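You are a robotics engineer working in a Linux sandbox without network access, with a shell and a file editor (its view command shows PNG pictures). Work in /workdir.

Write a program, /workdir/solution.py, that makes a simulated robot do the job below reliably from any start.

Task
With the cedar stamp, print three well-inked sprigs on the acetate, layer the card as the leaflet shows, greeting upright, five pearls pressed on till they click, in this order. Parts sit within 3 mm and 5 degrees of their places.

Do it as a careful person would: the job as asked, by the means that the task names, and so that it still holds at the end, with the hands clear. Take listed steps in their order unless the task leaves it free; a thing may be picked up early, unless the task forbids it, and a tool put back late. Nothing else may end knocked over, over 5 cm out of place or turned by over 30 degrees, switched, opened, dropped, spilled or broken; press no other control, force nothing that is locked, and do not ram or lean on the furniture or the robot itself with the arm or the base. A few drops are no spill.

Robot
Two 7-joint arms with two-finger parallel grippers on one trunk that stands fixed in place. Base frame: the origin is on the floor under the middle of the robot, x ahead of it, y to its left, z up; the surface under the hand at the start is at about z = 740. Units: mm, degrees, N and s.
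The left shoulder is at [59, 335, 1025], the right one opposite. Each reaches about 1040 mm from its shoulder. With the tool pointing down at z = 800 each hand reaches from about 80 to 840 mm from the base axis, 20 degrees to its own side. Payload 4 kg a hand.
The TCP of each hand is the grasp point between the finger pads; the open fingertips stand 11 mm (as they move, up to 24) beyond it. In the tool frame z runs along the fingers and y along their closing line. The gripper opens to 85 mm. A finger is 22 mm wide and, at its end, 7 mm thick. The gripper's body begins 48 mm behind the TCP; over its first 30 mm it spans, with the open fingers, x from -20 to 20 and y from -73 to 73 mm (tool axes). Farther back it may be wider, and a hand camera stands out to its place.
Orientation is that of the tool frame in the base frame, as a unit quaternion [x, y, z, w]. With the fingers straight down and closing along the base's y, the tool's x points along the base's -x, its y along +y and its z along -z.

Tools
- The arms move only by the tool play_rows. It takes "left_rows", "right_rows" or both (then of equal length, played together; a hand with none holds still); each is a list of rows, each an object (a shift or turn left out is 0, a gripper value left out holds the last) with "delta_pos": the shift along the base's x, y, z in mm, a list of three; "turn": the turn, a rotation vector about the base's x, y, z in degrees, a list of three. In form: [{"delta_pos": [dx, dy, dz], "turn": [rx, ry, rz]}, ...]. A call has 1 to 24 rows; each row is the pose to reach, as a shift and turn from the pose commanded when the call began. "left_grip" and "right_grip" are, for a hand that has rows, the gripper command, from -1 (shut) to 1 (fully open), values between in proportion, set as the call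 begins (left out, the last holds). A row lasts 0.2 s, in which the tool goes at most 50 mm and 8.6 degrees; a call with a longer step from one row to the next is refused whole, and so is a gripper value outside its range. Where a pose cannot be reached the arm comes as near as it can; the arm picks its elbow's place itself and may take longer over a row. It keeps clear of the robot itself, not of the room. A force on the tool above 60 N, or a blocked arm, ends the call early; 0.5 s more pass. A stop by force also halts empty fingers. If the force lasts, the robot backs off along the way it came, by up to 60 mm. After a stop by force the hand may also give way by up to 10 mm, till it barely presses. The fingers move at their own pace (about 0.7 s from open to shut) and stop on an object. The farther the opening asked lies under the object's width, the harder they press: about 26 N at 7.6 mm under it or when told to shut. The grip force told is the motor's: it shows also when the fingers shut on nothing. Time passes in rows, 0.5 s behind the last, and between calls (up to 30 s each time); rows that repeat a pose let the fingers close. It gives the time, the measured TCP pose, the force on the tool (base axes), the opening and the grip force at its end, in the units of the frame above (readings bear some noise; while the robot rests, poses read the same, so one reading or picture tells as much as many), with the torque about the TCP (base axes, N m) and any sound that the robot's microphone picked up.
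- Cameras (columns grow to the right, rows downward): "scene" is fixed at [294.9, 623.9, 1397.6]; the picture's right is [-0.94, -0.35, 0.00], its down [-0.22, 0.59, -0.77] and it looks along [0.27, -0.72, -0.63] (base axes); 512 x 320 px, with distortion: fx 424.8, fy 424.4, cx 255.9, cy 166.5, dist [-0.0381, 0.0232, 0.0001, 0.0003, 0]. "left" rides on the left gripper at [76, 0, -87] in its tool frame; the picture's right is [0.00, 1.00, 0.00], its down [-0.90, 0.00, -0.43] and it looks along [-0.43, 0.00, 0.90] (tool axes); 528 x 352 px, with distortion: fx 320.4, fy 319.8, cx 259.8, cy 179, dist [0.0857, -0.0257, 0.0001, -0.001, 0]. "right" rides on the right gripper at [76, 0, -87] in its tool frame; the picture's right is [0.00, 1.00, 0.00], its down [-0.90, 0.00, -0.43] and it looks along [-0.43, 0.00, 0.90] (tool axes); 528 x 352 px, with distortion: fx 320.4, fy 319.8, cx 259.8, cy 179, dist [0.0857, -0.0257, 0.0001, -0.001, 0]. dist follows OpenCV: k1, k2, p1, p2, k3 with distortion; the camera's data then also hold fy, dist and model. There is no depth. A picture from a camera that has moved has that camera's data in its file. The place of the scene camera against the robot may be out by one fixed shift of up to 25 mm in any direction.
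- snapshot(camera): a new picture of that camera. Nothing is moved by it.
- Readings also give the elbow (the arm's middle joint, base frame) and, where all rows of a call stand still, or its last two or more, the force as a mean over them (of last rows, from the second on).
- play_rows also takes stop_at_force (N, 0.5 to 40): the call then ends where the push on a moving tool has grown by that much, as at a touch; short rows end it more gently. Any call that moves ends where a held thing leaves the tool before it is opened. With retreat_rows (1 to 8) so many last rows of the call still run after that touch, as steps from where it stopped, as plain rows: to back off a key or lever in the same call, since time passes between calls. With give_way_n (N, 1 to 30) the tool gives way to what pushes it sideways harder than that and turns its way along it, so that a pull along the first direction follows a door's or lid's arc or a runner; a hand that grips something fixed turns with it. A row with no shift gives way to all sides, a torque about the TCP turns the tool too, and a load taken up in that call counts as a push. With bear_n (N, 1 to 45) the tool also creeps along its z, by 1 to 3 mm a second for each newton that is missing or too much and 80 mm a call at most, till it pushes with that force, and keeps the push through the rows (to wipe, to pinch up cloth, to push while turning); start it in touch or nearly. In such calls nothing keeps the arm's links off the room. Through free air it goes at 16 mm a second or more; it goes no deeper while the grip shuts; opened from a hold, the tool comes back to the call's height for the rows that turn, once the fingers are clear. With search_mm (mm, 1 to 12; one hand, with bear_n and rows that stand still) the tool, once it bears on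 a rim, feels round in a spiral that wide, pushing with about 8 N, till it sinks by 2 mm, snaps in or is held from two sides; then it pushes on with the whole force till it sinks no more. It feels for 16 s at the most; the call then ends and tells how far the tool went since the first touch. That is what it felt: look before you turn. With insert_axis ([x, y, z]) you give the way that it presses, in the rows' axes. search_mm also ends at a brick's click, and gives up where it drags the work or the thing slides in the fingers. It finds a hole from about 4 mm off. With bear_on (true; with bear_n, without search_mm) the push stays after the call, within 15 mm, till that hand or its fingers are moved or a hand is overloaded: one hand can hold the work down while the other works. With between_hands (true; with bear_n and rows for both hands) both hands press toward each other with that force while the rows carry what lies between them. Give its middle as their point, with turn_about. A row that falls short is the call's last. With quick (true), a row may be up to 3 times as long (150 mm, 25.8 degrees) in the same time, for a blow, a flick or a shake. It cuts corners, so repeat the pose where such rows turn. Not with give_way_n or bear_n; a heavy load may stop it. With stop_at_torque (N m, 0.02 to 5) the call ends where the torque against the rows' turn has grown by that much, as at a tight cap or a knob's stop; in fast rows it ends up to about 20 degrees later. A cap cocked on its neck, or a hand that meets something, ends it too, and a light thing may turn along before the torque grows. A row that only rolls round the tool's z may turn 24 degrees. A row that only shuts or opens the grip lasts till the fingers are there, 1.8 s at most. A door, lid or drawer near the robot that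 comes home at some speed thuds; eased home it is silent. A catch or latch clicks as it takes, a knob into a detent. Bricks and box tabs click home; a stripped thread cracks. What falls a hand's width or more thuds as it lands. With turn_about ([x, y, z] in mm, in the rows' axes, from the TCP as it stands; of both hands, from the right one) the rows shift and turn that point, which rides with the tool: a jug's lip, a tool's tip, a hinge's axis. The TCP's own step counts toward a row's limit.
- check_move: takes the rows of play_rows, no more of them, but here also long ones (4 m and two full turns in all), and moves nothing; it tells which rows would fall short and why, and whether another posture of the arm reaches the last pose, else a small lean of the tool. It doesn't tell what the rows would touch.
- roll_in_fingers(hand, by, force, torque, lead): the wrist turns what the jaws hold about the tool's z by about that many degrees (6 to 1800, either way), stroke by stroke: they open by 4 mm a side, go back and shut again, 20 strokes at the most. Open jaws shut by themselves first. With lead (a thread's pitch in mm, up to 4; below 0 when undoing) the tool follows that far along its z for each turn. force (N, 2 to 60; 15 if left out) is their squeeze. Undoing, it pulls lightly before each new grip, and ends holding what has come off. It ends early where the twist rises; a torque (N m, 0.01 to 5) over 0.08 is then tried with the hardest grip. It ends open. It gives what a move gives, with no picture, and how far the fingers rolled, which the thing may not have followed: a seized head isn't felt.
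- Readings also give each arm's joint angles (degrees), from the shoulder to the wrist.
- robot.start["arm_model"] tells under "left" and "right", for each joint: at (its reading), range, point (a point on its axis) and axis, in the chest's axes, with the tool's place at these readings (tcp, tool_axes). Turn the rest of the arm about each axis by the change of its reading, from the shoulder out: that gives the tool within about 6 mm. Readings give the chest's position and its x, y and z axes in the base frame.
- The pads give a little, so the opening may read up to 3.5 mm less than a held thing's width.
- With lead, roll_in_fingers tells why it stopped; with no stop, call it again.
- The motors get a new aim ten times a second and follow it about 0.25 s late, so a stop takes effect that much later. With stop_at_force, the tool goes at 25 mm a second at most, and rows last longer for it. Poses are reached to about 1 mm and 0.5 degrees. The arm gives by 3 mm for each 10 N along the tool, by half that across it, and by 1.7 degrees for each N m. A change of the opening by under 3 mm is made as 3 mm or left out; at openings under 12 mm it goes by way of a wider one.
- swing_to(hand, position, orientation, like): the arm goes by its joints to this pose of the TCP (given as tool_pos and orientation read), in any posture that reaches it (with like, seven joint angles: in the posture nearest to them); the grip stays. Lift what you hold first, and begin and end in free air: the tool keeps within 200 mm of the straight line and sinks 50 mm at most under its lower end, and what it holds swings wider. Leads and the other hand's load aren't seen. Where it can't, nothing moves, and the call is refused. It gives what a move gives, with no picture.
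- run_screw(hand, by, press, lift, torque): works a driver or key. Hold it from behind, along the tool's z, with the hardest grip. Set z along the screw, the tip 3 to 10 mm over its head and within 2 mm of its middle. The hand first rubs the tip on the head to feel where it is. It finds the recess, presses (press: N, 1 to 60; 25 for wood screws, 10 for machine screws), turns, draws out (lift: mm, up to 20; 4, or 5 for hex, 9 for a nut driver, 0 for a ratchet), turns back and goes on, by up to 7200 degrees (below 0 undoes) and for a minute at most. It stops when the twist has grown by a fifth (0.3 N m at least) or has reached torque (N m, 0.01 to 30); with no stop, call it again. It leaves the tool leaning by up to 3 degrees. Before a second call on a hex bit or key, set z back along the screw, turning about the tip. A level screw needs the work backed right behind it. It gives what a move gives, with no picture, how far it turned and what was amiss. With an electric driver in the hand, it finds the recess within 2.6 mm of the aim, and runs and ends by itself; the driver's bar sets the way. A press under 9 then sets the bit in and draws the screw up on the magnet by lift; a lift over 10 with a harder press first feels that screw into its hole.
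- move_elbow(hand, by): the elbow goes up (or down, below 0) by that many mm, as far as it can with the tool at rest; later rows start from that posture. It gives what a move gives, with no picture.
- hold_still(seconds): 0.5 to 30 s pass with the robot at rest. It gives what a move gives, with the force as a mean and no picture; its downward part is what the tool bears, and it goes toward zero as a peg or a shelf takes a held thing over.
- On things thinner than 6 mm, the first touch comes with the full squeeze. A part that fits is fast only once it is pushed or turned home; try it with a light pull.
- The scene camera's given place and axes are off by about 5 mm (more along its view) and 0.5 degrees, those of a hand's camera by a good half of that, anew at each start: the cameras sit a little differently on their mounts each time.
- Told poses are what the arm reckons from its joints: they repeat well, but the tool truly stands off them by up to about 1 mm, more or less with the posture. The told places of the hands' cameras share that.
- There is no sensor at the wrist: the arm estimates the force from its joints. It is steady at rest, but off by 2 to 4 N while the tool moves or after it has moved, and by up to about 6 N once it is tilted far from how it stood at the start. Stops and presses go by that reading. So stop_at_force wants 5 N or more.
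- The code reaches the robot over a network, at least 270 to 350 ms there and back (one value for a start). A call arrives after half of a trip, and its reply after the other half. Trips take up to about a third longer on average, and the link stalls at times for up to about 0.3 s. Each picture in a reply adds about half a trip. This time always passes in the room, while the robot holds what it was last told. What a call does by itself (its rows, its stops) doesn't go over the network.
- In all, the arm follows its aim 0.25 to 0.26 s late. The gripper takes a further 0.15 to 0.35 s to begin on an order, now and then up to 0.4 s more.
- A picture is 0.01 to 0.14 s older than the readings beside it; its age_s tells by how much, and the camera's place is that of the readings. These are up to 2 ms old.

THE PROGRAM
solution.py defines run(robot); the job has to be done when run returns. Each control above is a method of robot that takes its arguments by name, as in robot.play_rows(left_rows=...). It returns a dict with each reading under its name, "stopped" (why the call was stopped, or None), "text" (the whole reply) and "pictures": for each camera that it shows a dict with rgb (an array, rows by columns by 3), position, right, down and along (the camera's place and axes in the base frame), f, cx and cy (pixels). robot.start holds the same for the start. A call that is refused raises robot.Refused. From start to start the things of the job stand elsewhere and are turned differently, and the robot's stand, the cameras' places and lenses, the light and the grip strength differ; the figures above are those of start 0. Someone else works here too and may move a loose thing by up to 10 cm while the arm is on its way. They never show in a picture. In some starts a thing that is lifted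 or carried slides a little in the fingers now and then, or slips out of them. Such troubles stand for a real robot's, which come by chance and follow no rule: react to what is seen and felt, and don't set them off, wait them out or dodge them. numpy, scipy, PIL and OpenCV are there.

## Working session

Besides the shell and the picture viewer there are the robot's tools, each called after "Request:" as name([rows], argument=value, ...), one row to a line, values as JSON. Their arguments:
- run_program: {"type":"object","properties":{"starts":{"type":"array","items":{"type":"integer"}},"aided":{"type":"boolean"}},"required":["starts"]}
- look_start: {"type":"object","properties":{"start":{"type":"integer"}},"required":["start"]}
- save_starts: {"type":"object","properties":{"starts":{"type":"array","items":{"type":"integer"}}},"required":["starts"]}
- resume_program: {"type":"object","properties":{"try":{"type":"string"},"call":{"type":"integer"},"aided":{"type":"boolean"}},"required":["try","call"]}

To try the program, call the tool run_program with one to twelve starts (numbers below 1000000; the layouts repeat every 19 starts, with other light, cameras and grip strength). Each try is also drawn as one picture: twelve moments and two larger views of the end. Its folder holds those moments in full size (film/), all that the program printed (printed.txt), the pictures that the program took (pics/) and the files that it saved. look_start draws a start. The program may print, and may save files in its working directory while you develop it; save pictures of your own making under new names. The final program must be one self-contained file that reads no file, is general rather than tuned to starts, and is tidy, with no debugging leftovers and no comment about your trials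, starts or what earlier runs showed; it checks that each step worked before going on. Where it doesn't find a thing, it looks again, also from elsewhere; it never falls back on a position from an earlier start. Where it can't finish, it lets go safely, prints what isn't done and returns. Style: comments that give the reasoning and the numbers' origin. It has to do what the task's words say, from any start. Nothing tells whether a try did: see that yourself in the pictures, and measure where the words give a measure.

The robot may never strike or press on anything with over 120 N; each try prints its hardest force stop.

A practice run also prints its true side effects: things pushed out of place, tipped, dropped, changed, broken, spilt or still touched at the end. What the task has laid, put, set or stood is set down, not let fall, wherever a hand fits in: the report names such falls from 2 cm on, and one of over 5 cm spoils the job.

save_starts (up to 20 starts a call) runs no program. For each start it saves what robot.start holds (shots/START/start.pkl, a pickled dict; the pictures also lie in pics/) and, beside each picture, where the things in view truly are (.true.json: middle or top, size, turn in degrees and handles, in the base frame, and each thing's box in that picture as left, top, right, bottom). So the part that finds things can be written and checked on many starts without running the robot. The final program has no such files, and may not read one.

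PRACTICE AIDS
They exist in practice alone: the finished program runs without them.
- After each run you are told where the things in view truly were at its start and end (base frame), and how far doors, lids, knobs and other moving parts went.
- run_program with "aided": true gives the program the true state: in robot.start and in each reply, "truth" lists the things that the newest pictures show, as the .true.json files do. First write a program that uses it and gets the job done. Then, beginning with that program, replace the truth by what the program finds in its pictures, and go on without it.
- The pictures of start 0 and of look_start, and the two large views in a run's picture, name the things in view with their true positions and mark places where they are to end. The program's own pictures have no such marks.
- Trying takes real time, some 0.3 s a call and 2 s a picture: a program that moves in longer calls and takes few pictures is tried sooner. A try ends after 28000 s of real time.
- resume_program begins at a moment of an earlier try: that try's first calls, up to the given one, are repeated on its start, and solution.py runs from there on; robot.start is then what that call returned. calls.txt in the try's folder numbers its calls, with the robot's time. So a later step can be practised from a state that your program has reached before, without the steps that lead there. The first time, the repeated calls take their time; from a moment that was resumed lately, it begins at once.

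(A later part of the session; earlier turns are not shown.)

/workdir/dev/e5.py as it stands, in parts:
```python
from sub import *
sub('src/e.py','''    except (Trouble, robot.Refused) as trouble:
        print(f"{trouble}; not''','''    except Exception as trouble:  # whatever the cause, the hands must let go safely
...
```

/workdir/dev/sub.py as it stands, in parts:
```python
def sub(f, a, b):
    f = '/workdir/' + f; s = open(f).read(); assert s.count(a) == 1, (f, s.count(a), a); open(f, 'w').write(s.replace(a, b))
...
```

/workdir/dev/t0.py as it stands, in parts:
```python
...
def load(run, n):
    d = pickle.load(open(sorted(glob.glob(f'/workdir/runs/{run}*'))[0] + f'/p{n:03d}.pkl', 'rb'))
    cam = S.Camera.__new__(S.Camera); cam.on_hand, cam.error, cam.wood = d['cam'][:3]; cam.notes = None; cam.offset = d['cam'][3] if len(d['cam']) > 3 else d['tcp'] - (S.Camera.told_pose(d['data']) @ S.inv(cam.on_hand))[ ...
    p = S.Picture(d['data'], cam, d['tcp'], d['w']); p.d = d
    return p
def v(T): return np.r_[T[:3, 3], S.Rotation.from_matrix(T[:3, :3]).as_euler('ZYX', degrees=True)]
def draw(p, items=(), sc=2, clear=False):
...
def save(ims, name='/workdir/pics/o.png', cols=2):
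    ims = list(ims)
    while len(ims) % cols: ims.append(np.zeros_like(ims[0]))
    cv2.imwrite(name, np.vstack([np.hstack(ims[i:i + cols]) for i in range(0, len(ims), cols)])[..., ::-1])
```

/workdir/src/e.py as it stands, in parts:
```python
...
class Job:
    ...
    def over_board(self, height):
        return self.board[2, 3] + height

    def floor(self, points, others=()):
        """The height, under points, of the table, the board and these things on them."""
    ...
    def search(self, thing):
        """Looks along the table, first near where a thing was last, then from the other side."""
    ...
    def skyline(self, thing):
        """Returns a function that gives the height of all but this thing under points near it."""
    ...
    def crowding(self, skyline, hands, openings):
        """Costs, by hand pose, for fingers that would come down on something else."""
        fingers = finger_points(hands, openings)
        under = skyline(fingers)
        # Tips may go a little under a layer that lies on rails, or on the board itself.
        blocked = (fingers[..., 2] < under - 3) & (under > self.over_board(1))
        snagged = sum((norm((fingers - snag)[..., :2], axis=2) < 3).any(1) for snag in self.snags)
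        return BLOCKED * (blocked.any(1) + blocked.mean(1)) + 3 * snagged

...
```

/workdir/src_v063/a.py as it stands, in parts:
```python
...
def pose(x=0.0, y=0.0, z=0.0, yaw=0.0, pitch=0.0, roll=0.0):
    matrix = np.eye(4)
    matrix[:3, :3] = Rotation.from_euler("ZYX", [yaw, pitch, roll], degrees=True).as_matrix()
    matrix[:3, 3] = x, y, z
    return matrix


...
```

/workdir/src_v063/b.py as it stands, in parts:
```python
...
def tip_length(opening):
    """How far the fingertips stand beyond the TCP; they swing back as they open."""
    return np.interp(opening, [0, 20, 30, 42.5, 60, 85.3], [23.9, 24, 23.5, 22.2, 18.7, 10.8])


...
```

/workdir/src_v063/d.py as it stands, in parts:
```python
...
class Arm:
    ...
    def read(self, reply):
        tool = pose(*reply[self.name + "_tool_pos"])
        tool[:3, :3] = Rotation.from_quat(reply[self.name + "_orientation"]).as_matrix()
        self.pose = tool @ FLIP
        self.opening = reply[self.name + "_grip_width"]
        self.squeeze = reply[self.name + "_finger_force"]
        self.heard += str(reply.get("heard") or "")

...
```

Request:
run_program(starts=[88,89,90,91,92,93,94,95], aided=true)

```text
start 88: the program ran to its end; ended at 1162 s after 599 calls; force stops 0; side effects: none; picture: runs/065_start88/film.png
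truly, at the start (base frame, mm): cedar stamp middle [670.0, 265.0, 758.0], turned -90.0 degrees; framed acetate window middle [540.0, 210.0, 750.0], turned -90.0 degrees; red ribbon band middle [660.0, -190.0, 757.0], turned -90.0 degrees; green spacer band middle [738.0, -190.0, 757.0], turned -90.0 degrees; gold card frame middle [540.0, -190.0, 757.0], turned -90.0 degrees; cream greeting band middle [495.0, 10.0, 757.0], turned -90.0 degrees; white holly band middle [690.0, -90.0, 752.0], turned -1.0 degrees; large red pearl middle [740.0, 140.0, 754.0], turned -90.0 degrees; large red pearl middle [675.0, 140.0, 754.0], turned -90.0 degrees; large red pearl middle [740.0, 198.0, 754.0], turned -90.0 degrees; large red pearl middle [806.0, 350.0, 748.0], turned 162.0 degrees; large red pearl middle [740.0, 256.0, 754.0], turned -90.0 degrees; music paper card back middle [620.0, 10.0, 764.0], turned -90.0 degrees; card project board middle [620.0, 10.0, 755.0], turned -90.0 degrees; green ink pad middle [565.0, 390.0, 748.0], turned -90.0 degrees; red napkin middle [564.0, -445.0, 757.0], its own corners [[629.0, -348.0, 745.0], [587.0, -414.0, 740.0], [487.0, -540.0, 741.0], [609.0, -433.0, 778.0]], 28% lying open
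truly, at the end (base frame, mm): cedar stamp middle [670.0, 265.0, 758.0], turned -90.0 degrees; framed acetate window middle [621.0, 9.0, 760.0], turned -89.0 degrees; red ribbon band middle [574.0, 9.0, 753.0], turned -89.0 degrees; green spacer band middle [674.0, 10.0, 753.0], turned -89.0 degrees; gold card frame middle [620.0, 9.0, 767.0], turned -90.0 degrees; cream greeting band middle [565.0, 9.0, 771.0], turned -90.0 degrees; white holly band middle [677.0, 9.0, 775.0], turned -90.0 degrees; large red pearl middle [565.0, -47.0, 782.0], turned -27.0 degrees; large red pearl middle [677.0, -46.0, 782.0], turned -25.0 degrees; large red pearl middle [676.0, 66.0, 782.0], turned -73.0 degrees; large red pearl middle [564.0, 65.0, 782.0], turned 102.0 degrees; large red pearl middle [677.0, 9.0, 781.0], turned -149.0 degrees; music paper card back middle [621.0, 9.0, 764.0], turned -89.0 degrees; card project board middle [620.0, 10.0, 755.0], turned -90.0 degrees; green ink pad middle [564.0, 389.0, 748.0], turned -91.0 degrees; card leaflet middle [921.0, -49.0, 873.0], turned -93.0 degrees
done: the sprigs
the green band slipped out of the fingers
done: the green band
done: the red band
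done: the acetate window
done: the gold frame
done: the holly band
done: the greeting band
the pearl slipped out of the fingers
the pearl slipped out of the fingers
the pearl slipped out of the fingers
the pearl slipped out of the fingers
the pearl slipped out of the fingers
the pearl slipped out of the fingers
the pearl slipped out of the fingers
the pearl slipped out of the fingers
done: the pearls

start 89: the program ran to its end; ended at 1852 s after 983 calls; force stops 0; side effects: none; picture: runs/065_start89/film.png
truly, at the start (base frame, mm): cedar stamp middle [670.0, 215.0, 758.0], turned -90.0 degrees; framed acetate window middle [540.0, 160.0, 750.0], turned -90.0 degrees; red ribbon band middle [660.0, -240.0, 757.0], turned -90.0 degrees; green spacer band middle [738.0, -240.0, 757.0], turned -90.0 degrees; gold card frame middle [540.0, -240.0, 757.0], turned -90.0 degrees; cream greeting band middle [495.0, -40.0, 757.0], turned -90.0 degrees; white holly band middle [742.0, -40.0, 761.0], turned -90.0 degrees; large red pearl middle [740.0, 90.0, 754.0], turned -90.0 degrees; large red pearl middle [675.0, 90.0, 754.0], turned -90.0 degrees; large red pearl middle [740.0, 148.0, 754.0], turned -90.0 degrees; large red pearl middle [675.0, 148.0, 754.0], turned -90.0 degrees; large red pearl middle [703.0, 302.0, 748.0], turned 35.0 degrees; music paper card back middle [620.0, -40.0, 764.0], turned -90.0 degrees; card project board middle [620.0, -40.0, 755.0], turned -90.0 degrees; green ink pad middle [565.0, 340.0, 748.0], turned -90.0 degrees; card leaflet middle [918.0, -32.0, 873.0], turned -92.0 degrees
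truly, at the end (base frame, mm): cedar stamp middle [671.0, 214.0, 758.0], turned -90.0 degrees; framed acetate window middle [621.0, -41.0, 760.0], turned -90.0 degrees; red ribbon band middle [575.0, -40.0, 753.0], turned -89.0 degrees; green spacer band middle [674.0, -41.0, 753.0], turned -90.0 degrees; gold card frame middle [621.0, -40.0, 767.0], turned -90.0 degrees; cream greeting band middle [566.0, -41.0, 771.0], turned -90.0 degrees; large red pearl middle [565.0, 15.0, 782.0], turned -16.0 degrees; large red pearl middle [565.0, -97.0, 782.0], turned -29.0 degrees; large red pearl middle [706.0, 285.0, 748.0], turned 12.0 degrees; red napkin middle [564.0, -495.0, 757.0], its own corners [[629.0, -398.0, 745.0], [587.0, -464.0, 740.0], [487.0, -590.0, 741.0], [609.0, -483.0, 778.0]], 28% lying open; green ink pad middle [563.0, 340.0, 748.0], turned -91.0 degrees; folded cream t-shirt middle [773.0, -493.0, 771.0], turned -89.0 degrees; folded cream t-shirt middle [766.0, -488.0, 750.0], turned -91.0 degrees
done: the sprigs
done: the green band
done: the red band
done: the acetate window
done: the gold frame
done: the holly band
done: the greeting band
the pearl slipped out of the fingers
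the pearl slipped out of the fingers
the pearl slipped out of the fingers
the pearl slipped out of the fingers
the pearl slipped out of the fingers
the pearl slipped out of the fingers
the pearl could not be gripped
the pearl slipped out of the fingers
the pearl slipped out of the fingers
the pearl could not be gripped
the pearl could not be gripped
the pearl could not be gripped
1 of the pearls are not on; not done: the pearls

start 90: the program ran to its end; ended at 1307 s after 667 calls; force stops 0; side effects: none; picture: runs/065_start90/film.png
truly, at the start (base frame, mm): cedar stamp middle [670.0, 315.0, 758.0], turned -90.0 degrees; framed acetate window middle [540.0, 260.0, 750.0], turned -90.0 degrees; red ribbon band middle [660.0, -140.0, 757.0], turned -90.0 degrees; green spacer band middle [738.0, -140.0, 757.0], turned -90.0 degrees; gold card frame middle [540.0, -140.0, 757.0], turned -90.0 degrees; cream greeting band middle [495.0, 60.0, 757.0], turned -90.0 degrees; white holly band middle [742.0, 60.0, 761.0], turned -90.0 degrees; large red pearl middle [740.0, 190.0, 754.0], turned -90.0 degrees; large red pearl middle [675.0, 190.0, 754.0], turned -90.0 degrees; large red pearl middle [740.0, 248.0, 754.0], turned -90.0 degrees; large red pearl middle [675.0, 248.0, 754.0], turned -90.0 degrees; large red pearl middle [740.0, 306.0, 754.0], turned -90.0 degrees; green ink pad middle [565.0, 440.0, 748.0], turned -90.0 degrees; music paper card back middle [620.0, 60.0, 764.0], turned -90.0 degrees; card project board middle [620.0, 60.0, 755.0], turned -90.0 degrees; red napkin middle [564.0, -395.0, 757.0], its own corners [[630.0, -298.0, 745.0], [587.0, -364.0, 740.0], [487.0, -490.0, 741.0], [609.0, -383.0, 778.0]],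 28% lying open
truly, at the end (base frame, mm): cedar stamp middle [670.0, 314.0, 758.0], turned -90.0 degrees; framed acetate window middle [621.0, 59.0, 760.0], turned -90.0 degrees; red ribbon band middle [575.0, 60.0, 753.0], turned -90.0 degrees; green spacer band middle [674.0, 60.0, 753.0], turned -90.0 degrees; gold card frame middle [621.0, 60.0, 767.0], turned -90.0 degrees; cream greeting band middle [565.0, 60.0, 771.0], turned -90.0 degrees; white holly band middle [678.0, 60.0, 775.0], turned -90.0 degrees; large red pearl middle [565.0, 116.0, 782.0], turned -179.0 degrees; large red pearl middle [677.0, 3.0, 782.0], turned 129.0 degrees; large red pearl middle [565.0, 4.0, 782.0], turned -73.0 degrees; large red pearl middle [678.0, 60.0, 781.0], turned -5.0 degrees; large red pearl middle [677.0, 115.0, 782.0], turned 115.0 degrees; music paper card back middle [621.0, 59.0, 764.0], turned -90.0 degrees; card project board middle [620.0, 60.0, 755.0], turned -90.0 degrees; green ink pad middle [565.0, 440.0, 748.0], turned -91.0 degrees; card leaflet middle [918.0, 74.0, 873.0], turned -91.0 degrees
done: the sprigs
done: the green band
done: the red band
done: the acetate window
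done: the gold frame
done: the holly band
done: the greeting band
the pearl slipped out of the fingers
the pearl slipped out of the fingers
the pearl slipped out of the fingers
the pearl slipped out of the fingers
the pearl slipped out of the fingers
the pearl slipped out of the fingers
the pearl slipped out of the fingers
the pearl slipped out of the fingers
the pearl slipped out of the fingers
done: the pearls

start 91: the program ran to its end; ended at 1387 s after 679 calls; force stops 0; side effects: none; picture: runs/065_start91/film.png
truly, at the start (base frame, mm): cedar stamp middle [670.0, 215.0, 758.0], turned -90.0 degrees; framed acetate window middle [540.0, 160.0, 750.0], turned -90.0 degrees; red ribbon band middle [660.0, -240.0, 757.0], turned -90.0 degrees; green spacer band middle [738.0, -240.0, 757.0], turned -90.0 degrees; gold card frame middle [540.0, -240.0, 757.0], turned -90.0 degrees; cream greeting band middle [495.0, -40.0, 757.0], turned -90.0 degrees; white holly band middle [730.0, -2.0, 761.0], turned -98.0 degrees; large red pearl middle [740.0, 90.0, 754.0], turned -90.0 degrees; large red pearl middle [675.0, 90.0, 754.0], turned -90.0 degrees; large red pearl middle [740.0, 148.0, 754.0], turned -90.0 degrees; large red pearl middle [675.0, 148.0, 754.0], turned -90.0 degrees; large red pearl middle [740.0, 206.0, 754.0], turned -90.0 degrees; green ink pad middle [565.0, 340.0, 748.0], turned -90.0 degrees; music paper card back middle [620.0, -40.0, 764.0], turned -90.0 degrees; card project board middle [620.0, -40.0, 755.0], turned -90.0 degrees
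truly, at the end (base frame, mm): cedar stamp middle [671.0, 216.0, 758.0], turned -90.0 degrees; framed acetate window middle [622.0, -41.0, 760.0], turned -90.0 degrees; red ribbon band middle [574.0, -41.0, 753.0], turned -90.0 degrees; green spacer band middle [674.0, -42.0, 753.0], turned -90.0 degrees; gold card frame middle [621.0, -41.0, 767.0], turned -90.0 degrees; cream greeting band middle [566.0, -41.0, 771.0], turned -90.0 degrees; white holly band middle [678.0, -40.0, 775.0], turned -90.0 degrees; large red pearl middle [565.0, 15.0, 782.0], turned -117.0 degrees; large red pearl middle [677.0, -97.0, 782.0], turned -15.0 degrees; large red pearl middle [565.0, -97.0, 782.0], turned -29.0 degrees; large red pearl middle [678.0, -40.0, 781.0], turned -40.0 degrees; large red pearl middle [677.0, 15.0, 782.0], turned 131.0 degrees; music paper card back middle [621.0, -41.0, 764.0], turned -90.0 degrees; card project board middle [620.0, -40.0, 755.0], turned -90.0 degrees; green ink pad middle [564.0, 339.0, 748.0], turned -90.0 degrees; card leaflet middle [918.0, -17.0, 873.0], turned -89.0 degrees
done: the sprigs
done: the green band
done: the red band
done: the acetate window
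the gold frame slipped out of the fingers
done: the gold frame
done: the holly band
done: the greeting band
the pearl slipped out of the fingers
the pearl slipped out of the fingers
the pearl slipped out of the fingers
the pearl slipped out of the fingers
the pearl slipped out of the fingers
the pearl slipped out of the fingers
the pearl slipped out of the fingers
the pearl slipped out of the fingers
done: the pearls

start 92: the program ran to its end; ended at 1087 s after 587 calls; force stops 0; side effects: none; picture: runs/065_start92/film.png
truly, at the start (base frame, mm): cedar stamp middle [670.0, 215.0, 758.0], turned -90.0 degrees; framed acetate window middle [540.0, 160.0, 750.0], turned -90.0 degrees; red ribbon band middle [660.0, -240.0, 757.0], turned -90.0 degrees; green spacer band middle [738.0, -240.0, 757.0], turned -90.0 degrees; gold card frame middle [540.0, -240.0, 757.0], turned -90.0 degrees; cream greeting band middle [495.0, -40.0, 757.0], turned -90.0 degrees; white holly band middle [742.0, -40.0, 761.0], turned -90.0 degrees; large red pearl middle [740.0, 90.0, 754.0], turned -90.0 degrees; large red pearl middle [675.0, 90.0, 754.0], turned -90.0 degrees; large red pearl middle [740.0, 148.0, 754.0], turned -90.0 degrees; large red pearl middle [675.0, 148.0, 754.0], turned -90.0 degrees; large red pearl middle [740.0, 206.0, 754.0], turned -90.0 degrees; green ink pad middle [565.0, 340.0, 748.0], turned -90.0 degrees; music paper card back middle [620.0, -40.0, 764.0], turned -90.0 degrees; card project board middle [620.0, -40.0, 755.0], turned -90.0 degrees; red napkin middle [564.0, -495.0, 757.0], its own corners [[629.0, -398.0, 745.0], [587.0, -464.0, 740.0], [487.0, -590.0, 741.0], [609.0, -483.0, 778.0]], 28% lying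 open
truly, at the end (base frame, mm): cedar stamp middle [671.0, 215.0, 758.0], turned -90.0 degrees; framed acetate window middle [622.0, -40.0, 760.0], turned -90.0 degrees; red ribbon band middle [575.0, -40.0, 753.0], turned -90.0 degrees; green spacer band middle [674.0, -40.0, 753.0], turned -90.0 degrees; gold card frame middle [621.0, -40.0, 767.0], turned -90.0 degrees; cream greeting band middle [566.0, -41.0, 771.0], turned -90.0 degrees; white holly band middle [677.0, -40.0, 775.0], turned -90.0 degrees; large red pearl middle [565.0, 16.0, 782.0], turned -135.0 degrees; large red pearl middle [677.0, -96.0, 782.0], turned -98.0 degrees; large red pearl middle [565.0, -96.0, 782.0], turned -12.0 degrees; large red pearl middle [677.0, -40.0, 781.0], turned -101.0 degrees; large red pearl middle [677.0, 16.0, 782.0], turned -74.0 degrees; music paper card back middle [621.0, -40.0, 764.0], turned -90.0 degrees; card project board middle [620.0, -40.0, 755.0], turned -90.0 degrees; green ink pad middle [566.0, 342.0, 748.0], turned -90.0 degrees; card leaflet middle [920.0, -54.0, 873.0], turned -90.0 degrees
done: the sprigs
done: the green band
done: the red band
done: the acetate window
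done: the gold frame
done: the holly band
done: the greeting band
the pearl slipped out of the fingers
the pearl slipped out of the fingers
the pearl slipped out of the fingers
the pearl slipped out of the fingers
the pearl slipped out of the fingers
the pearl slipped out of the fingers
the pearl slipped out of the fingers
the pearl slipped out of the fingers
done: the pearls

start 93: the program ran to its end; ended at 1120 s after 578 calls; force stops 0; side effects: none; picture: runs/065_start93/film.png
truly, at the start (base frame, mm): cedar stamp middle [670.0, 165.0, 758.0], turned -90.0 degrees; framed acetate window middle [540.0, 110.0, 750.0], turned -90.0 degrees; red ribbon band middle [660.0, -290.0, 757.0], turned -90.0 degrees; green spacer band middle [738.0, -290.0, 757.0], turned -90.0 degrees; gold card frame middle [540.0, -290.0, 757.0], turned -90.0 degrees; cream greeting band middle [495.0, -90.0, 757.0], turned -90.0 degrees; white holly band middle [742.0, -90.0, 761.0], turned -90.0 degrees; large red pearl middle [740.0, 40.0, 754.0], turned -90.0 degrees; large red pearl middle [675.0, 40.0, 754.0], turned -90.0 degrees; large red pearl middle [740.0, 98.0, 754.0], turned -90.0 degrees; large red pearl middle [675.0, 98.0, 754.0], turned -90.0 degrees; large red pearl middle [699.0, 289.0, 748.0], turned -104.0 degrees; green ink pad middle [565.0, 290.0, 748.0], turned -90.0 degrees; music paper card back middle [620.0, -90.0, 764.0], turned -90.0 degrees; card project board middle [620.0, -90.0, 755.0], turned -90.0 degrees; red napkin middle [564.0, -545.0, 757.0], its own corners [[629.0, -448.0, 745.0], [587.0, -514.0, 740.0], [487.0, -640.0, 741.0], [609.0, -533.0, 778.0]], 28% lying open
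truly, at the end (base frame, mm): cedar stamp middle [671.0, 163.0, 758.0], turned -90.0 degrees; framed acetate window middle [622.0, -90.0, 760.0], turned -90.0 degrees; red ribbon band middle [575.0, -90.0, 753.0], turned -90.0 degrees; green spacer band middle [674.0, -91.0, 753.0], turned -90.0 degrees; gold card frame middle [621.0, -91.0, 767.0], turned -90.0 degrees; cream greeting band middle [565.0, -90.0, 771.0], turned -91.0 degrees; white holly band middle [678.0, -90.0, 775.0], turned -90.0 degrees; large red pearl middle [565.0, -34.0, 782.0], turned -104.0 degrees; large red pearl middle [677.0, -146.0, 782.0], turned 7.0 degrees; large red pearl middle [565.0, -146.0, 782.0], turned -75.0 degrees; large red pearl middle [678.0, -90.0, 781.0], turned -175.0 degrees; large red pearl middle [677.0, -34.0, 782.0], turned -145.0 degrees; music paper card back middle [621.0, -90.0, 764.0], turned -90.0 degrees; card project board middle [620.0, -90.0, 755.0], turned -90.0 degrees; green ink pad middle [562.0, 291.0, 748.0], turned -90.0 degrees; card leaflet middle [931.0, -142.0, 873.0], turned -90.0 degrees
done: the sprigs
done: the green band
done: the red band
done: the acetate window
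done: the gold frame
done: the holly band
done: the greeting band
the pearl slipped out of the fingers
the pearl slipped out of the fingers
the pearl slipped out of the fingers
the pearl slipped out of the fingers
the pearl slipped out of the fingers
the pearl slipped out of the fingers
the pearl slipped out of the fingers
the pearl slipped out of the fingers
done: the pearls

start 94: the program ran to its end; ended at 1298 s after 664 calls; force stops 0; side effects: none; picture: runs/065_start94/film.png
truly, at the start (base frame, mm): cedar stamp middle [670.0, 315.0, 758.0], turned -90.0 degrees; framed acetate window middle [540.0, 260.0, 750.0], turned -90.0 degrees; red ribbon band middle [660.0, -140.0, 757.0], turned -90.0 degrees; green spacer band middle [738.0, -140.0, 757.0], turned -90.0 degrees; gold card frame middle [540.0, -140.0, 757.0], turned -90.0 degrees; cream greeting band middle [495.0, 60.0, 757.0], turned -90.0 degrees; white holly band middle [742.0, 60.0, 761.0], turned -90.0 degrees; large red pearl middle [740.0, 190.0, 754.0], turned -90.0 degrees; large red pearl middle [675.0, 190.0, 754.0], turned -90.0 degrees; large red pearl middle [740.0, 248.0, 754.0], turned -90.0 degrees; large red pearl middle [675.0, 248.0, 754.0], turned -90.0 degrees; large red pearl middle [740.0, 306.0, 754.0], turned -90.0 degrees; music paper card back middle [620.0, 60.0, 764.0], turned -90.0 degrees; card project board middle [620.0, 60.0, 755.0], turned -90.0 degrees; green ink pad middle [565.0, 440.0, 748.0], turned -90.0 degrees; red napkin middle [564.0, -395.0, 757.0], its own corners [[630.0, -298.0, 745.0], [587.0, -364.0, 740.0], [487.0, -490.0, 741.0], [609.0, -383.0, 778.0]], 28% lying open
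truly, at the end (base frame, mm): cedar stamp middle [671.0, 315.0, 758.0], turned -91.0 degrees; framed acetate window middle [621.0, 59.0, 760.0], turned -90.0 degrees; red ribbon band middle [574.0, 59.0, 753.0], turned -90.0 degrees; green spacer band middle [674.0, 59.0, 753.0], turned -90.0 degrees; gold card frame middle [621.0, 59.0, 767.0], turned -90.0 degrees; cream greeting band middle [566.0, 59.0, 771.0], turned -90.0 degrees; white holly band middle [678.0, 60.0, 775.0], turned -90.0 degrees; large red pearl middle [565.0, 115.0, 782.0], turned 17.0 degrees; large red pearl middle [677.0, 3.0, 782.0], turned 71.0 degrees; large red pearl middle [565.0, 3.0, 782.0], turned -75.0 degrees; large red pearl middle [678.0, 60.0, 781.0], turned -77.0 degrees; large red pearl middle [677.0, 115.0, 782.0], turned 18.0 degrees; music paper card back middle [621.0, 59.0, 764.0], turned -90.0 degrees; card project board middle [620.0, 60.0, 755.0], turned -90.0 degrees; green ink pad middle [562.0, 439.0, 748.0], turned -91.0 degrees; card leaflet middle [929.0, 59.0, 873.0], turned -91.0 degrees
done: the sprigs
done: the green band
done: the red band
done: the acetate window
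done: the gold frame
done: the holly band
done: the greeting band
the pearl slipped out of the fingers
the pearl slipped out of the fingers
the pearl slipped out of the fingers
the pearl slipped out of the fingers
the pearl slipped out of the fingers
the pearl slipped out of the fingers
the pearl slipped out of the fingers
the pearl slipped out of the fingers
the pearl slipped out of the fingers
the pearl slipped out of the fingers
done: the pearls

start 95: the program ran to its end; ended at 1448 s after 698 calls; force stops 0; side effects: none; picture: runs/065_start95/film.png
truly, at the start (base frame, mm): cedar stamp middle [670.0, 165.0, 758.0], turned -90.0 degrees; framed acetate window middle [540.0, 110.0, 750.0], turned -90.0 degrees; red ribbon band middle [660.0, -290.0, 757.0], turned -90.0 degrees; green spacer band middle [738.0, -290.0, 757.0], turned -90.0 degrees; gold card frame middle [540.0, -290.0, 757.0], turned -90.0 degrees; cream greeting band middle [495.0, -90.0, 757.0], turned -90.0 degrees; white holly band middle [742.0, -90.0, 761.0], turned -90.0 degrees; large red pearl middle [740.0, 40.0, 754.0], turned -90.0 degrees; large red pearl middle [675.0, 40.0, 754.0], turned -90.0 degrees; large red pearl middle [740.0, 98.0, 754.0], turned -90.0 degrees; large red pearl middle [675.0, 98.0, 754.0], turned -90.0 degrees; large red pearl middle [720.0, 294.0, 748.0], turned 62.0 degrees; music paper card back middle [620.0, -90.0, 764.0], turned -90.0 degrees; card project board middle [620.0, -90.0, 755.0], turned -90.0 degrees; green ink pad middle [565.0, 290.0, 748.0], turned -90.0 degrees; card leaflet middle [931.0, -132.0, 873.0], turned -90.0 degrees
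truly, at the end (base frame, mm): cedar stamp middle [671.0, 164.0, 758.0], turned -90.0 degrees; framed acetate window middle [622.0, -90.0, 760.0], turned -90.0 degrees; red ribbon band middle [575.0, -90.0, 753.0], turned -90.0 degrees; green spacer band middle [674.0, -90.0, 753.0], turned -90.0 degrees; gold card frame middle [621.0, -89.0, 767.0], turned -90.0 degrees; cream greeting band middle [566.0, -90.0, 771.0], turned -90.0 degrees; white holly band middle [678.0, -90.0, 775.0], turned -90.0 degrees; large red pearl middle [565.0, -34.0, 782.0], turned 10.0 degrees; large red pearl middle [677.0, -146.0, 782.0], turned -9.0 degrees; large red pearl middle [565.0, -146.0, 782.0], turned -115.0 degrees; large red pearl middle [678.0, -90.0, 781.0], turned 86.0 degrees; large red pearl middle [677.0, -34.0, 782.0], turned 26.0 degrees; music paper card back middle [621.0, -90.0, 764.0], turned -90.0 degrees; card project board middle [620.0, -90.0, 755.0], turned -90.0 degrees; green ink pad middle [564.0, 293.0, 748.0], turned -90.0 degrees; card leaflet middle [931.0, -132.0, 873.0], turned -90.0 degrees
done: the sprigs
done: the green band
done: the red band
done: the acetate window
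done: the gold frame
done: the holly band
done: the greeting band
the pearl slipped out of the fingers
the pearl slipped out of the fingers
the pearl slipped out of the fingers
the pearl slipped out of the fingers
the pearl slipped out of the fingers
the pearl slipped out of the fingers
the pearl slipped out of the fingers
the pearl slipped out of the fingers
the pearl slipped out of the fingers
done: the pearls
```

```bash
cd /workdir; grep -v '  \. ' runs/065_start89/dev.log | grep -n -A200 'FORCED DROP' | grep -E '70[0-9]\.0, 28|70[0-9]\.0, 30|FORCED|close_on => False' | cut -c1-220 | head -50; tail -40 runs/065_start89/dev.log | cut -c1-220
```

```text
214:[363 t641] FORCED DROP pearl [677.77 -71.22 814.14  91.63   1.22  -0.45]
223:[376 t669] FORCED DROP pearl [678.62 -49.66 800.5   92.1    0.    -0.  ]
243:[416 t757] FORCED DROP pearl [ 676.42   40.22  812.56 -123.59   -7.54    6.47]
253:[433 t794] FORCED DROP pearl [ 653.31   95.89  797.54 -170.19  -60.72   81.19]
268-[464 t860] spot pearl True [703.   301.76 755.77  -0.     0.01   0.  ] m1.00 s1.00 TRUE [703.0, 302.0, 748.0] y125.0 t0 z[740.0, 756.0]
270-[466 t864] look_closer pearl True [703.2  301.84 755.7   -0.     0.     0.  ] m0.95 s1.00 TRUE [703.0, 302.0, 748.0] y125.0 t0 z[740.0, 756.0]
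273:[474 t878] FORCED DROP pearl [701.18 283.87 814.2  -14.95   0.07   0.04]
283:[492 t913] FORCED DROP pearl [701.41 265.25 813.74 -37.17  -0.23  -0.15]
285-[495 t920] spot pearl True [706.36 284.49 755.79 -37.     0.     0.  ] m0.50 s1.00 TRUE [706.0, 285.0, 748.0] y102.0 t0 z[740.0, 756.0]
288-[498 t927] spot pearl True [706.71 285.14 755.76 -37.     0.01   0.  ] m0.88 s1.00 TRUE [706.0, 285.0, 748.0] y102.0 t0 z[740.0, 756.0]
290-[500 t931] look_closer pearl True [706.6  285.33 755.7  -37.     0.     0.  ] m0.86 s1.00 TRUE [706.0, 285.0, 748.0] y102.0 t0 z[740.0, 756.0]
291-[502 t936] close_on => False
293-[508 t944] spot pearl True [706.65 284.61 755.66 -37.    -0.    -0.  ] m1.00 s1.00 TRUE [706.0, 285.0, 748.0] y102.0 t0 z[740.0, 756.0]
295-[510 t948] look_closer pearl True [706.63 284.75 755.63 -37.     0.     0.  ] m0.98 s1.00 TRUE [706.0, 285.0, 748.0] y102.0 t0 z[740.0, 756.0]
296-[513 t954] close_on => False
298-[518 t960] spot pearl True [706.45 284.71 755.59 -37.    -0.    -0.  ] m0.98 s1.00 TRUE [706.0, 285.0, 748.0] y102.0 t0 z[740.0, 756.0]
300-[520 t964] look_closer pearl True [706.46 284.77 755.51 -37.     0.     0.  ] m1.00 s1.00 TRUE [706.0, 285.0, 748.0] y102.0 t0 z[740.0, 756.0]
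301-[522 t969] close_on => False
303-[526 t977] spot pearl True [706.52 285.19 755.48 -37.     0.01   0.  ] m0.88 s1.00 TRUE [706.0, 285.0, 748.0] y102.0 t0 z[740.0, 756.0]
305-[528 t980] look_closer pearl True [706.48 285.17 755.45 -37.     0.     0.  ] m0.86 s1.00 TRUE [706.0, 285.0, 748.0] y102.0 t0 z[740.0, 756.0]
306-[530 t985] close_on => False
308-[536 t993] spot pearl True [706.55 284.97 755.42 -37.    -0.     0.  ] m0.98 s1.00 TRUE [706.0, 285.0, 748.0] y102.0 t0 z[740.0, 756.0]
310-[538 t996] look_closer pearl True [706.46 285.04 755.4  -37.     0.     0.  ] m0.95 s1.00 TRUE [706.0, 285.0, 748.0] y102.0 t0 z[740.0, 756.0]
311-[540 t1002] close_on => False
313-[545 t1008] spot pearl True [706.74 285.18 755.38 -37.     0.     0.  ] m0.94 s1.00 TRUE [706.0, 285.0, 748.0] y102.0 t0 z[740.0, 756.0]
315-[547 t1012] look_closer pearl True [706.45 285.26 755.41 -37.     0.     0.  ] m0.85 s1.00 TRUE [706.0, 285.0, 748.0] y102.0 t0 z[740.0, 756.0]
316-[549 t1017] close_on => False
318-[553 t1022] spot pearl True [706.51 284.84 755.38 -37.    -0.     0.  ] m1.00 s1.00 TRUE [706.0, 285.0, 748.0] y102.0 t0 z[740.0, 756.0]
320-[555 t1026] look_closer pearl True [706.54 285.01 755.26 -37.     0.     0.  ] m0.95 s1.00 TRUE [706.0, 285.0, 748.0] y102.0 t0 z[740.0, 756.0]
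321-[557 t1031] close_on => False
323-[561 t1037] spot pearl True [706.33 285.12 755.23 -37.    -0.     0.  ] m1.00 s1.00 TRUE [706.0, 285.0, 748.0] y102.0 t0 z[740.0, 756.0]
325-[563 t1040] look_closer pearl True [706.4  285.05 755.09 -37.     0.     0.  ] m0.98 s1.00 TRUE [706.0, 285.0, 748.0] y102.0 t0 z[740.0, 756.0]
326-[565 t1046] close_on => False
328-[570 t1052] spot pearl True [706.54 284.87 755.06 -36.99  -0.     0.  ] m1.00 s1.00 TRUE [706.0, 285.0, 748.0] y102.0 t0 z[740.0, 756.0]
330-[572 t1056] look_closer pearl True [706.39 284.8  755.06 -36.99   0.     0.  ] m0.94 s1.00 TRUE [706.0, 285.0, 748.0] y102.0 t0 z[740.0, 756.0]
331-[575 t1062] close_on => False
333-[579 t1067] spot pearl True [706.4  284.95 755.03 -36.99  -0.     0.  ] m1.00 s1.00 TRUE [706.0, 285.0, 748.0] y102.0 t0 z[740.0, 756.0]
335-[581 t1071] look_closer pearl True [706.41 285.01 754.95 -36.99   0.     0.  ] m0.98 s1.00 TRUE [706.0, 285.0, 748.0] y102.0 t0 z[740.0, 756.0]
336-[584 t1077] close_on => False
338-[588 t1084] spot pearl True [706.38 284.66 754.93 -36.99   0.01   0.  ] m0.90 s1.00 TRUE [706.0, 285.0, 748.0] y102.0 t0 z[740.0, 756.0]
340-[590 t1088] look_closer pearl True [706.31 284.81 754.85 -36.99   0.     0.  ] m0.86 s1.00 TRUE [706.0, 285.0, 748.0] y102.0 t0 z[740.0, 756.0]
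341-[592 t1093] close_on => False
343-[597 t1100] spot pearl True [706.69 284.52 754.84 -36.99   0.     0.  ] m0.88 s1.00 TRUE [706.0, 285.0, 748.0] y102.0 t0 z[740.0, 756.0]
345-[599 t1104] look_closer pearl True [706.59 284.68 754.79 -36.99   0.     0.  ] m0.81 s1.00 TRUE [706.0, 285.0, 748.0] y102.0 t0 z[740.0, 756.0]
346-[601 t1109] close_on => False
363:[636 t1182] FORCED DROP pearl [652.76  52.09 813.36 -14.88   0.06   0.02]
373:[652 t1209] FORCED DROP pearl [626.74  40.66 813.01  41.43   1.29  -1.13]
388-[675 t1252] spot pearl True [706.63 285.03 754.76 -36.99  -0.    -0.  ] m1.00 s1.00 TRUE [706.0, 285.0, 748.0] y102.0 t0 z[740.0, 756.0]
390-[677 t1256] look_closer pearl True [706.54 285.19 754.75 -36.99   0.     0.  ] m0.96 s1.00 TRUE [706.0, 285.0, 748.0] y102.0 t0 z[740.0, 756.0]
391-[679 t1261] close_on => False
[955 t1794]   . l 13 {'stop_at_force': 6} [705.4, 285.9, 769.7] F [0.7, -2.0, 0.6] w 28.8 0.0 J7 42.8 ["stopped in row 13 (left hand): the force on the tool changed by as much as was asked; the commanded pose now lies on
[955 t1794] close_on => False
[956 t1795]   . l 4  [705.5, 285.5, 824.6] F [1.6, -1.2, -0.2] w 28.4 0.0 J7 43.1 
[957 t1800]   . l 9 {'left_grip': -0.3411764705882353} [705.7, 286.2, 825.7] F [1.6, -1.8, -0.1] w 28.4 0.0 J7 -10.3 
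[958 t1801]   . l 1 {'left_grip': -0.3411764705882353} [705.3, 285.8, 818.6] F [0.7, -0.2, 0.4] w 28.4 0.0 J7 -10.4 
[959 t1801] look 192 left
[959 t1801] spot pearl True [705.8  284.93 753.63 -36.98  -0.     0.  ] m1.00 s1.00 TRUE [706.0, 285.0, 748.0] y102.0 t0 z[740.0, 756.0]
[960 t1804]   . l 12 {'stop_at_force': 6} [706.3, 285.0, 783.3] F [1.4, -1.1, 0.9] w 28.4 0.1 J7 -10.4 
[961 t1804] look 193 left
[961 t1804] look_closer pearl True [705.66 284.8  753.67 -36.98   0.     0.  ] m0.97 s1.00 TRUE [706.0, 285.0, 748.0] y102.0 t0 z[740.0, 756.0]
[962 t1809]   . l 13 {'stop_at_force': 6} [705.4, 284.5, 769.3] F [1.5, -2.0, 1.8] w 28.4 0.1 J7 -10.3 ["stopped in row 13 (left hand): the force on the tool changed by as much as was asked; the commanded pose now lies o
[962 t1809] close_on => False
[963 t1810]   . l 4  [705.9, 284.6, 824.3] F [1.9, -1.2, -0.8] w 28.4 0.0 J7 -10.5 
[964 t1814]   . l 8 {'left_grip': -0.3411764705882353} [706.0, 284.9, 825.9] F [1.5, -0.7, -0.6] w 28.4 0.0 J7 -64.2 
[965 t1816]   . l 1 {'left_grip': -0.3411764705882353} [704.6, 284.9, 817.8] F [2.4, -1.7, -1.1] w 28.4 0.1 J7 -64.5 
[966 t1816] look 194 left
[966 t1816] spot pearl True [706.23 284.41 753.66 -36.98   0.     0.  ] m0.88 s1.00 TRUE [706.0, 285.0, 748.0] y102.0 t0 z[740.0, 756.0]
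[967 t1819]   . l 12 {'stop_at_force': 6} [706.9, 284.6, 784.4] F [2.8, -2.7, 0.4] w 28.4 0.0 J7 -63.8 
[968 t1819] look 195 left
[968 t1819] look_closer pearl True [706.14 284.43 753.66 -36.98   0.     0.  ] m0.89 s1.00 TRUE [706.0, 285.0, 748.0] y102.0 t0 z[740.0, 756.0]
[969 t1821]   . l 1 {'stop_at_force': 6} [705.7, 284.4, 782.3] F [2.2, -2.4, -0.7] w 28.4 0.1 J7 -64.2 
[970 t1824]   . l 13 {'stop_at_force': 6} [706.3, 283.8, 769.3] F [1.7, -1.6, 1.0] w 28.4 0.1 J7 -64.1 ["stopped in row 11 (left hand): the force on the tool changed by as much as was asked; the commanded pose now lies o
[970 t1824] close_on => False
[971 t1826]   . l 4  [706.0, 283.7, 824.7] F [2.3, -0.6, -0.5] w 28.4 0.1 J7 -64.7 
[972 t1830]   . l 9 {'left_grip': -0.3411764705882353} [706.6, 284.9, 825.6] F [0.7, -0.8, -0.3] w 28.4 0.0 J7 -10.4 
[973 t1831]   . l 1 {'left_grip': -0.3411764705882353} [705.9, 284.3, 819.0] F [1.7, -1.7, 0.8] w 28.4 0.0 J7 -10.6 
[974 t1831] look 196 left
[974 t1831] spot pearl True [705.64 284.85 753.65 -36.98  -0.     0.  ] m1.00 s1.00 TRUE [706.0, 285.0, 748.0] y102.0 t0 z[740.0, 756.0]
[975 t1835]   . l 12 {'stop_at_force': 6} [705.4, 285.2, 783.2] F [1.3, -2.7, 0.5] w 28.4 0.0 J7 -10.4 
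[976 t1835] look 197 left
[976 t1835] look_closer pearl True [705.56 284.96 753.66 -36.97   0.     0.  ] m0.96 s1.00 TRUE [706.0, 285.0, 748.0] y102.0 t0 z[740.0, 756.0]
[977 t1839]   . l 13 {'stop_at_force': 6} [705.4, 284.4, 769.4] F [0.5, -1.2, 1.2] w 28.4 0.0 J7 -10.5 ["stopped in row 13 (left hand): the force on the tool changed by as much as was asked; the commanded pose now lies o
[977 t1839] close_on => False
[978 t1840]   . l 4  [704.9, 284.6, 824.6] F [1.7, -1.1, -1.6] w 28.4 0.0 J7 -10.6 
[979 t1841]   . l 1  [705.0, 284.6, 844.2] F [2.4, -1.2, -0.2] w 28.4 0.1 J7 -10.7 
[980 t1845]   . l 14  [450.2, 410.0, 1000.8] F [1.7, -1.2, 0.6] w 28.4 0.0 J7 95.0 
[981 t1848]   . r 12 {'right_grip': 1.0} [620.0, -40.6, 914.8] F [0.2, -0.8, 0.2] w 85.2 0.0 J7 57.6 
[982 t1848] look 198 right
[983 t1852]   . r 10  [450.4, -409.6, 1000.4] F [-0.2, 1.0, -1.3] w 85.2 0.1 J7 98.6 
[983 t1852] END cpu 128.389462659
```

```bash
cd /workdir/dev; python - <<'E'
from t0 import *
import re
L=open('/workdir/runs/065_start89/dev.log').read().split('\n')
ims=[]; last=None
for k,l in enumerate(L):
    m=re.search(r'\] look (\d+)',l)
    if m: last=int(m[1])
    if 'close_on => False' in l:
        p=load('065_start89',last); print(last, v(p.hand), L[k-1][:90])
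        if len(ims)<6: ims.append(draw(p,[],1))
        if len(ims)==6 and last>130: break
save(ims,cols=3)
E
```

```text
91 [ 707.37  285.67  786.34 -112.01   -0.06    0.37] [502 t936]   . l 13 {'stop_at_force': 6} [707.3, 285.2, 768.8] F [0.2, -1.9, 5.3] w 28.4 0
93 [706.85 284.58 785.21 157.94   0.11   0.42] [513 t954]   . l 12 {'stop_at_force': 6} [707.2, 284.7, 769.3] F [0.7, -1.1, 6.3] w 28.4 1
95 [706.92 284.53 786.14 112.76   0.08   0.09] [522 t969]   . l 12 {'stop_at_force': 6} [706.6, 284.6, 769.5] F [0.8, -2.9, 2.3] w 28.4 0
97 [ 706.75  285.76  785.96 -112.2    -0.31    0.12] [530 t985]   . l 12 {'stop_at_force': 6} [707.7, 285.3, 769.3] F [-1.2, -0.5, 6.5] w 28.4 
99 [ 707.22  285.12  785.89 -171.76   -0.18    0.09] [540 t1002]   . l 13 {'stop_at_force': 6} [706.7, 285.0, 769.3] F [-1.8, -2.2, 6.2] w 28.4
101 [ 706.93  285.56  785.55 -127.4    -0.37    0.21] [549 t1017]   . l 12 {'stop_at_force': 6} [706.1, 285.4, 769.2] F [-1.6, -1.4, 2.0] w 28.4
103 [ 706.54  285.3   785.03 -172.02   -0.36    0.3 ] [557 t1031]   . l 13 {'stop_at_force': 6} [706.9, 284.9, 769.4] F [0.5, -2.8, 0.6] w 28.4 
105 [706.47 284.73 784.71 127.84   0.33   0.15] [565 t1046]   . l 13 {'stop_at_force': 6} [707.0, 285.3, 769.2] F [-0.5, -1.2, 6.3] w 28.8
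107 [706.58 284.58 784.59 173.37   0.2    0.3 ] [575 t1062]   . l 12 {'stop_at_force': 6} [706.1, 285.5, 769.5] F [0.2, -2.4, 1.6] w 28.4 
109 [706.96 284.74 784.18 128.02  -0.02   0.23] [584 t1077]   . l 12 {'stop_at_force': 6} [706.4, 285.4, 769.3] F [0.7, -1.5, 1.3] w 28.4 
111 [ 706.53  285.55  785.14 -112.25   -0.52    0.38] [592 t1093]   . l 13 {'stop_at_force': 6} [707.6, 283.8, 768.8] F [0.6, -1.6, 6.5] w 28.8 
113 [706.48 285.12 785.02 -67.34  -0.21  -0.09] [601 t1109]   . l 13 {'stop_at_force': 6} [707.3, 284.4, 769.4] F [1.1, -1.6, 1.7] w 28.4 
127 [706.18 284.5  784.28  68.07   0.28   0.19] [679 t1261]   . l 13 {'stop_at_force': 6} [707.4, 285.1, 769.4] F [0.7, -1.2, 1.3] w 28.4 
129 [706.04 286.02 784.56 172.88  -0.3    0.09] [688 t1280]   . l 13 {'stop_at_force': 6} [705.6, 285.3, 769.5] F [0.2, -0.7, 2.7] w 28.4 
131 [ 706.74  284.75  784.36 -171.75   -0.15    0.46] [696 t1294]   . l 13 {'stop_at_force': 6} [706.1, 284.9, 769.2] F [-1.2, -1.6, 5.4] w 28.8
```

View /workdir/pics/o.png

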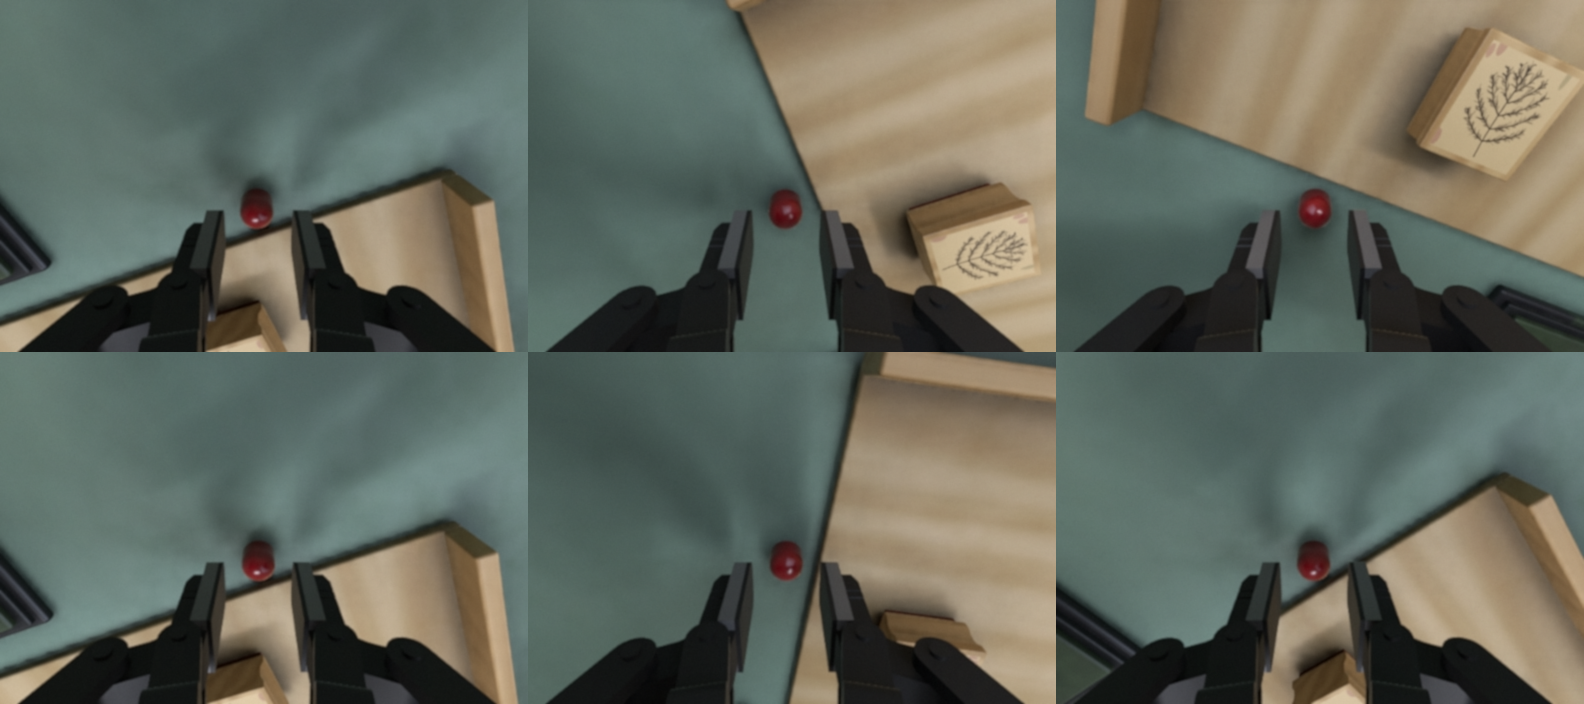

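```bash
cd /workdir/dev; python - <<'E'
from sub import *
sub('src/e.py','''        under = skyline(fingers)
        # Tips may go a little under a layer that lies on rails, or on the board itself.
        blocked = (fingers[..., 2] < under - 3) & (under > self.over_board(1))
''','''        under, between = skyline(fingers), self.floor((hands @ pose(z=-tip_length(0)))[:, None, :3, 3])
        # Tips may be planned a little too deep for a rail, and for the floor between them, which close_on minds.
        blocked = (fingers[..., 2] < under - 3) & (under > between + 1)
''')
E
cd ..; ls runs/065_start89/job*; grep -n 'FORCED\|SEARCHED' runs/065_start89/dev.log | cut -c1-100 | tail -22; sed -n '490,497p' runs/065_start89/calls.txt
```

```text
runs/065_start89/job0363.pkl
runs/065_start89/job0376.pkl
runs/065_start89/job0416.pkl
runs/065_start89/job0433.pkl
runs/065_start89/job0474.pkl
runs/065_start89/job0492.pkl
runs/065_start89/job0636.pkl
runs/065_start89/job0652.pkl
50:[40 t102] search SEARCHED greeting band
507:[363 t641] FORCED DROP pearl [677.77 -71.22 814.14  91.63   1.22  -0.45]
512:[366 t644] search SEARCHED pearl
525:[376 t669] FORCED DROP pearl [678.62 -49.66 800.5   92.1    0.    -0.  ]
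530:[379 t675] search SEARCHED pearl
578:[416 t757] FORCED DROP pearl [ 676.42   40.22  812.56 -123.59   -7.54    6.47]
583:[419 t760] search SEARCHED pearl
601:[433 t794] FORCED DROP pearl [ 653.31   95.89  797.54 -170.19  -60.72   81.19]
607:[437 t803] search SEARCHED pearl
655:[474 t878] FORCED DROP pearl [701.18 283.87 814.2  -14.95   0.07   0.04]
661:[478 t886] search SEARCHED pearl
679:[492 t913] FORCED DROP pearl [701.41 265.25 813.74 -37.17  -0.23  -0.15]
684:[495 t920] search SEARCHED pearl
872:[636 t1182] FORCED DROP pearl [652.76  52.09 813.36 -14.88   0.06   0.02]
877:[639 t1185] search SEARCHED pearl
894:[652 t1209] FORCED DROP pearl [626.74  40.66 813.01  41.43   1.29  -1.13]
899:[655 t1212] search SEARCHED pearl
490 910.0 s play_rows
491 911.8 s hold_still
492 913.2 s play_rows
493 914.2 s play_rows
494 919.5 s play_rows
495 919.8 s snapshot
496 926.2 s play_rows
497 927.3 s play_rows
```

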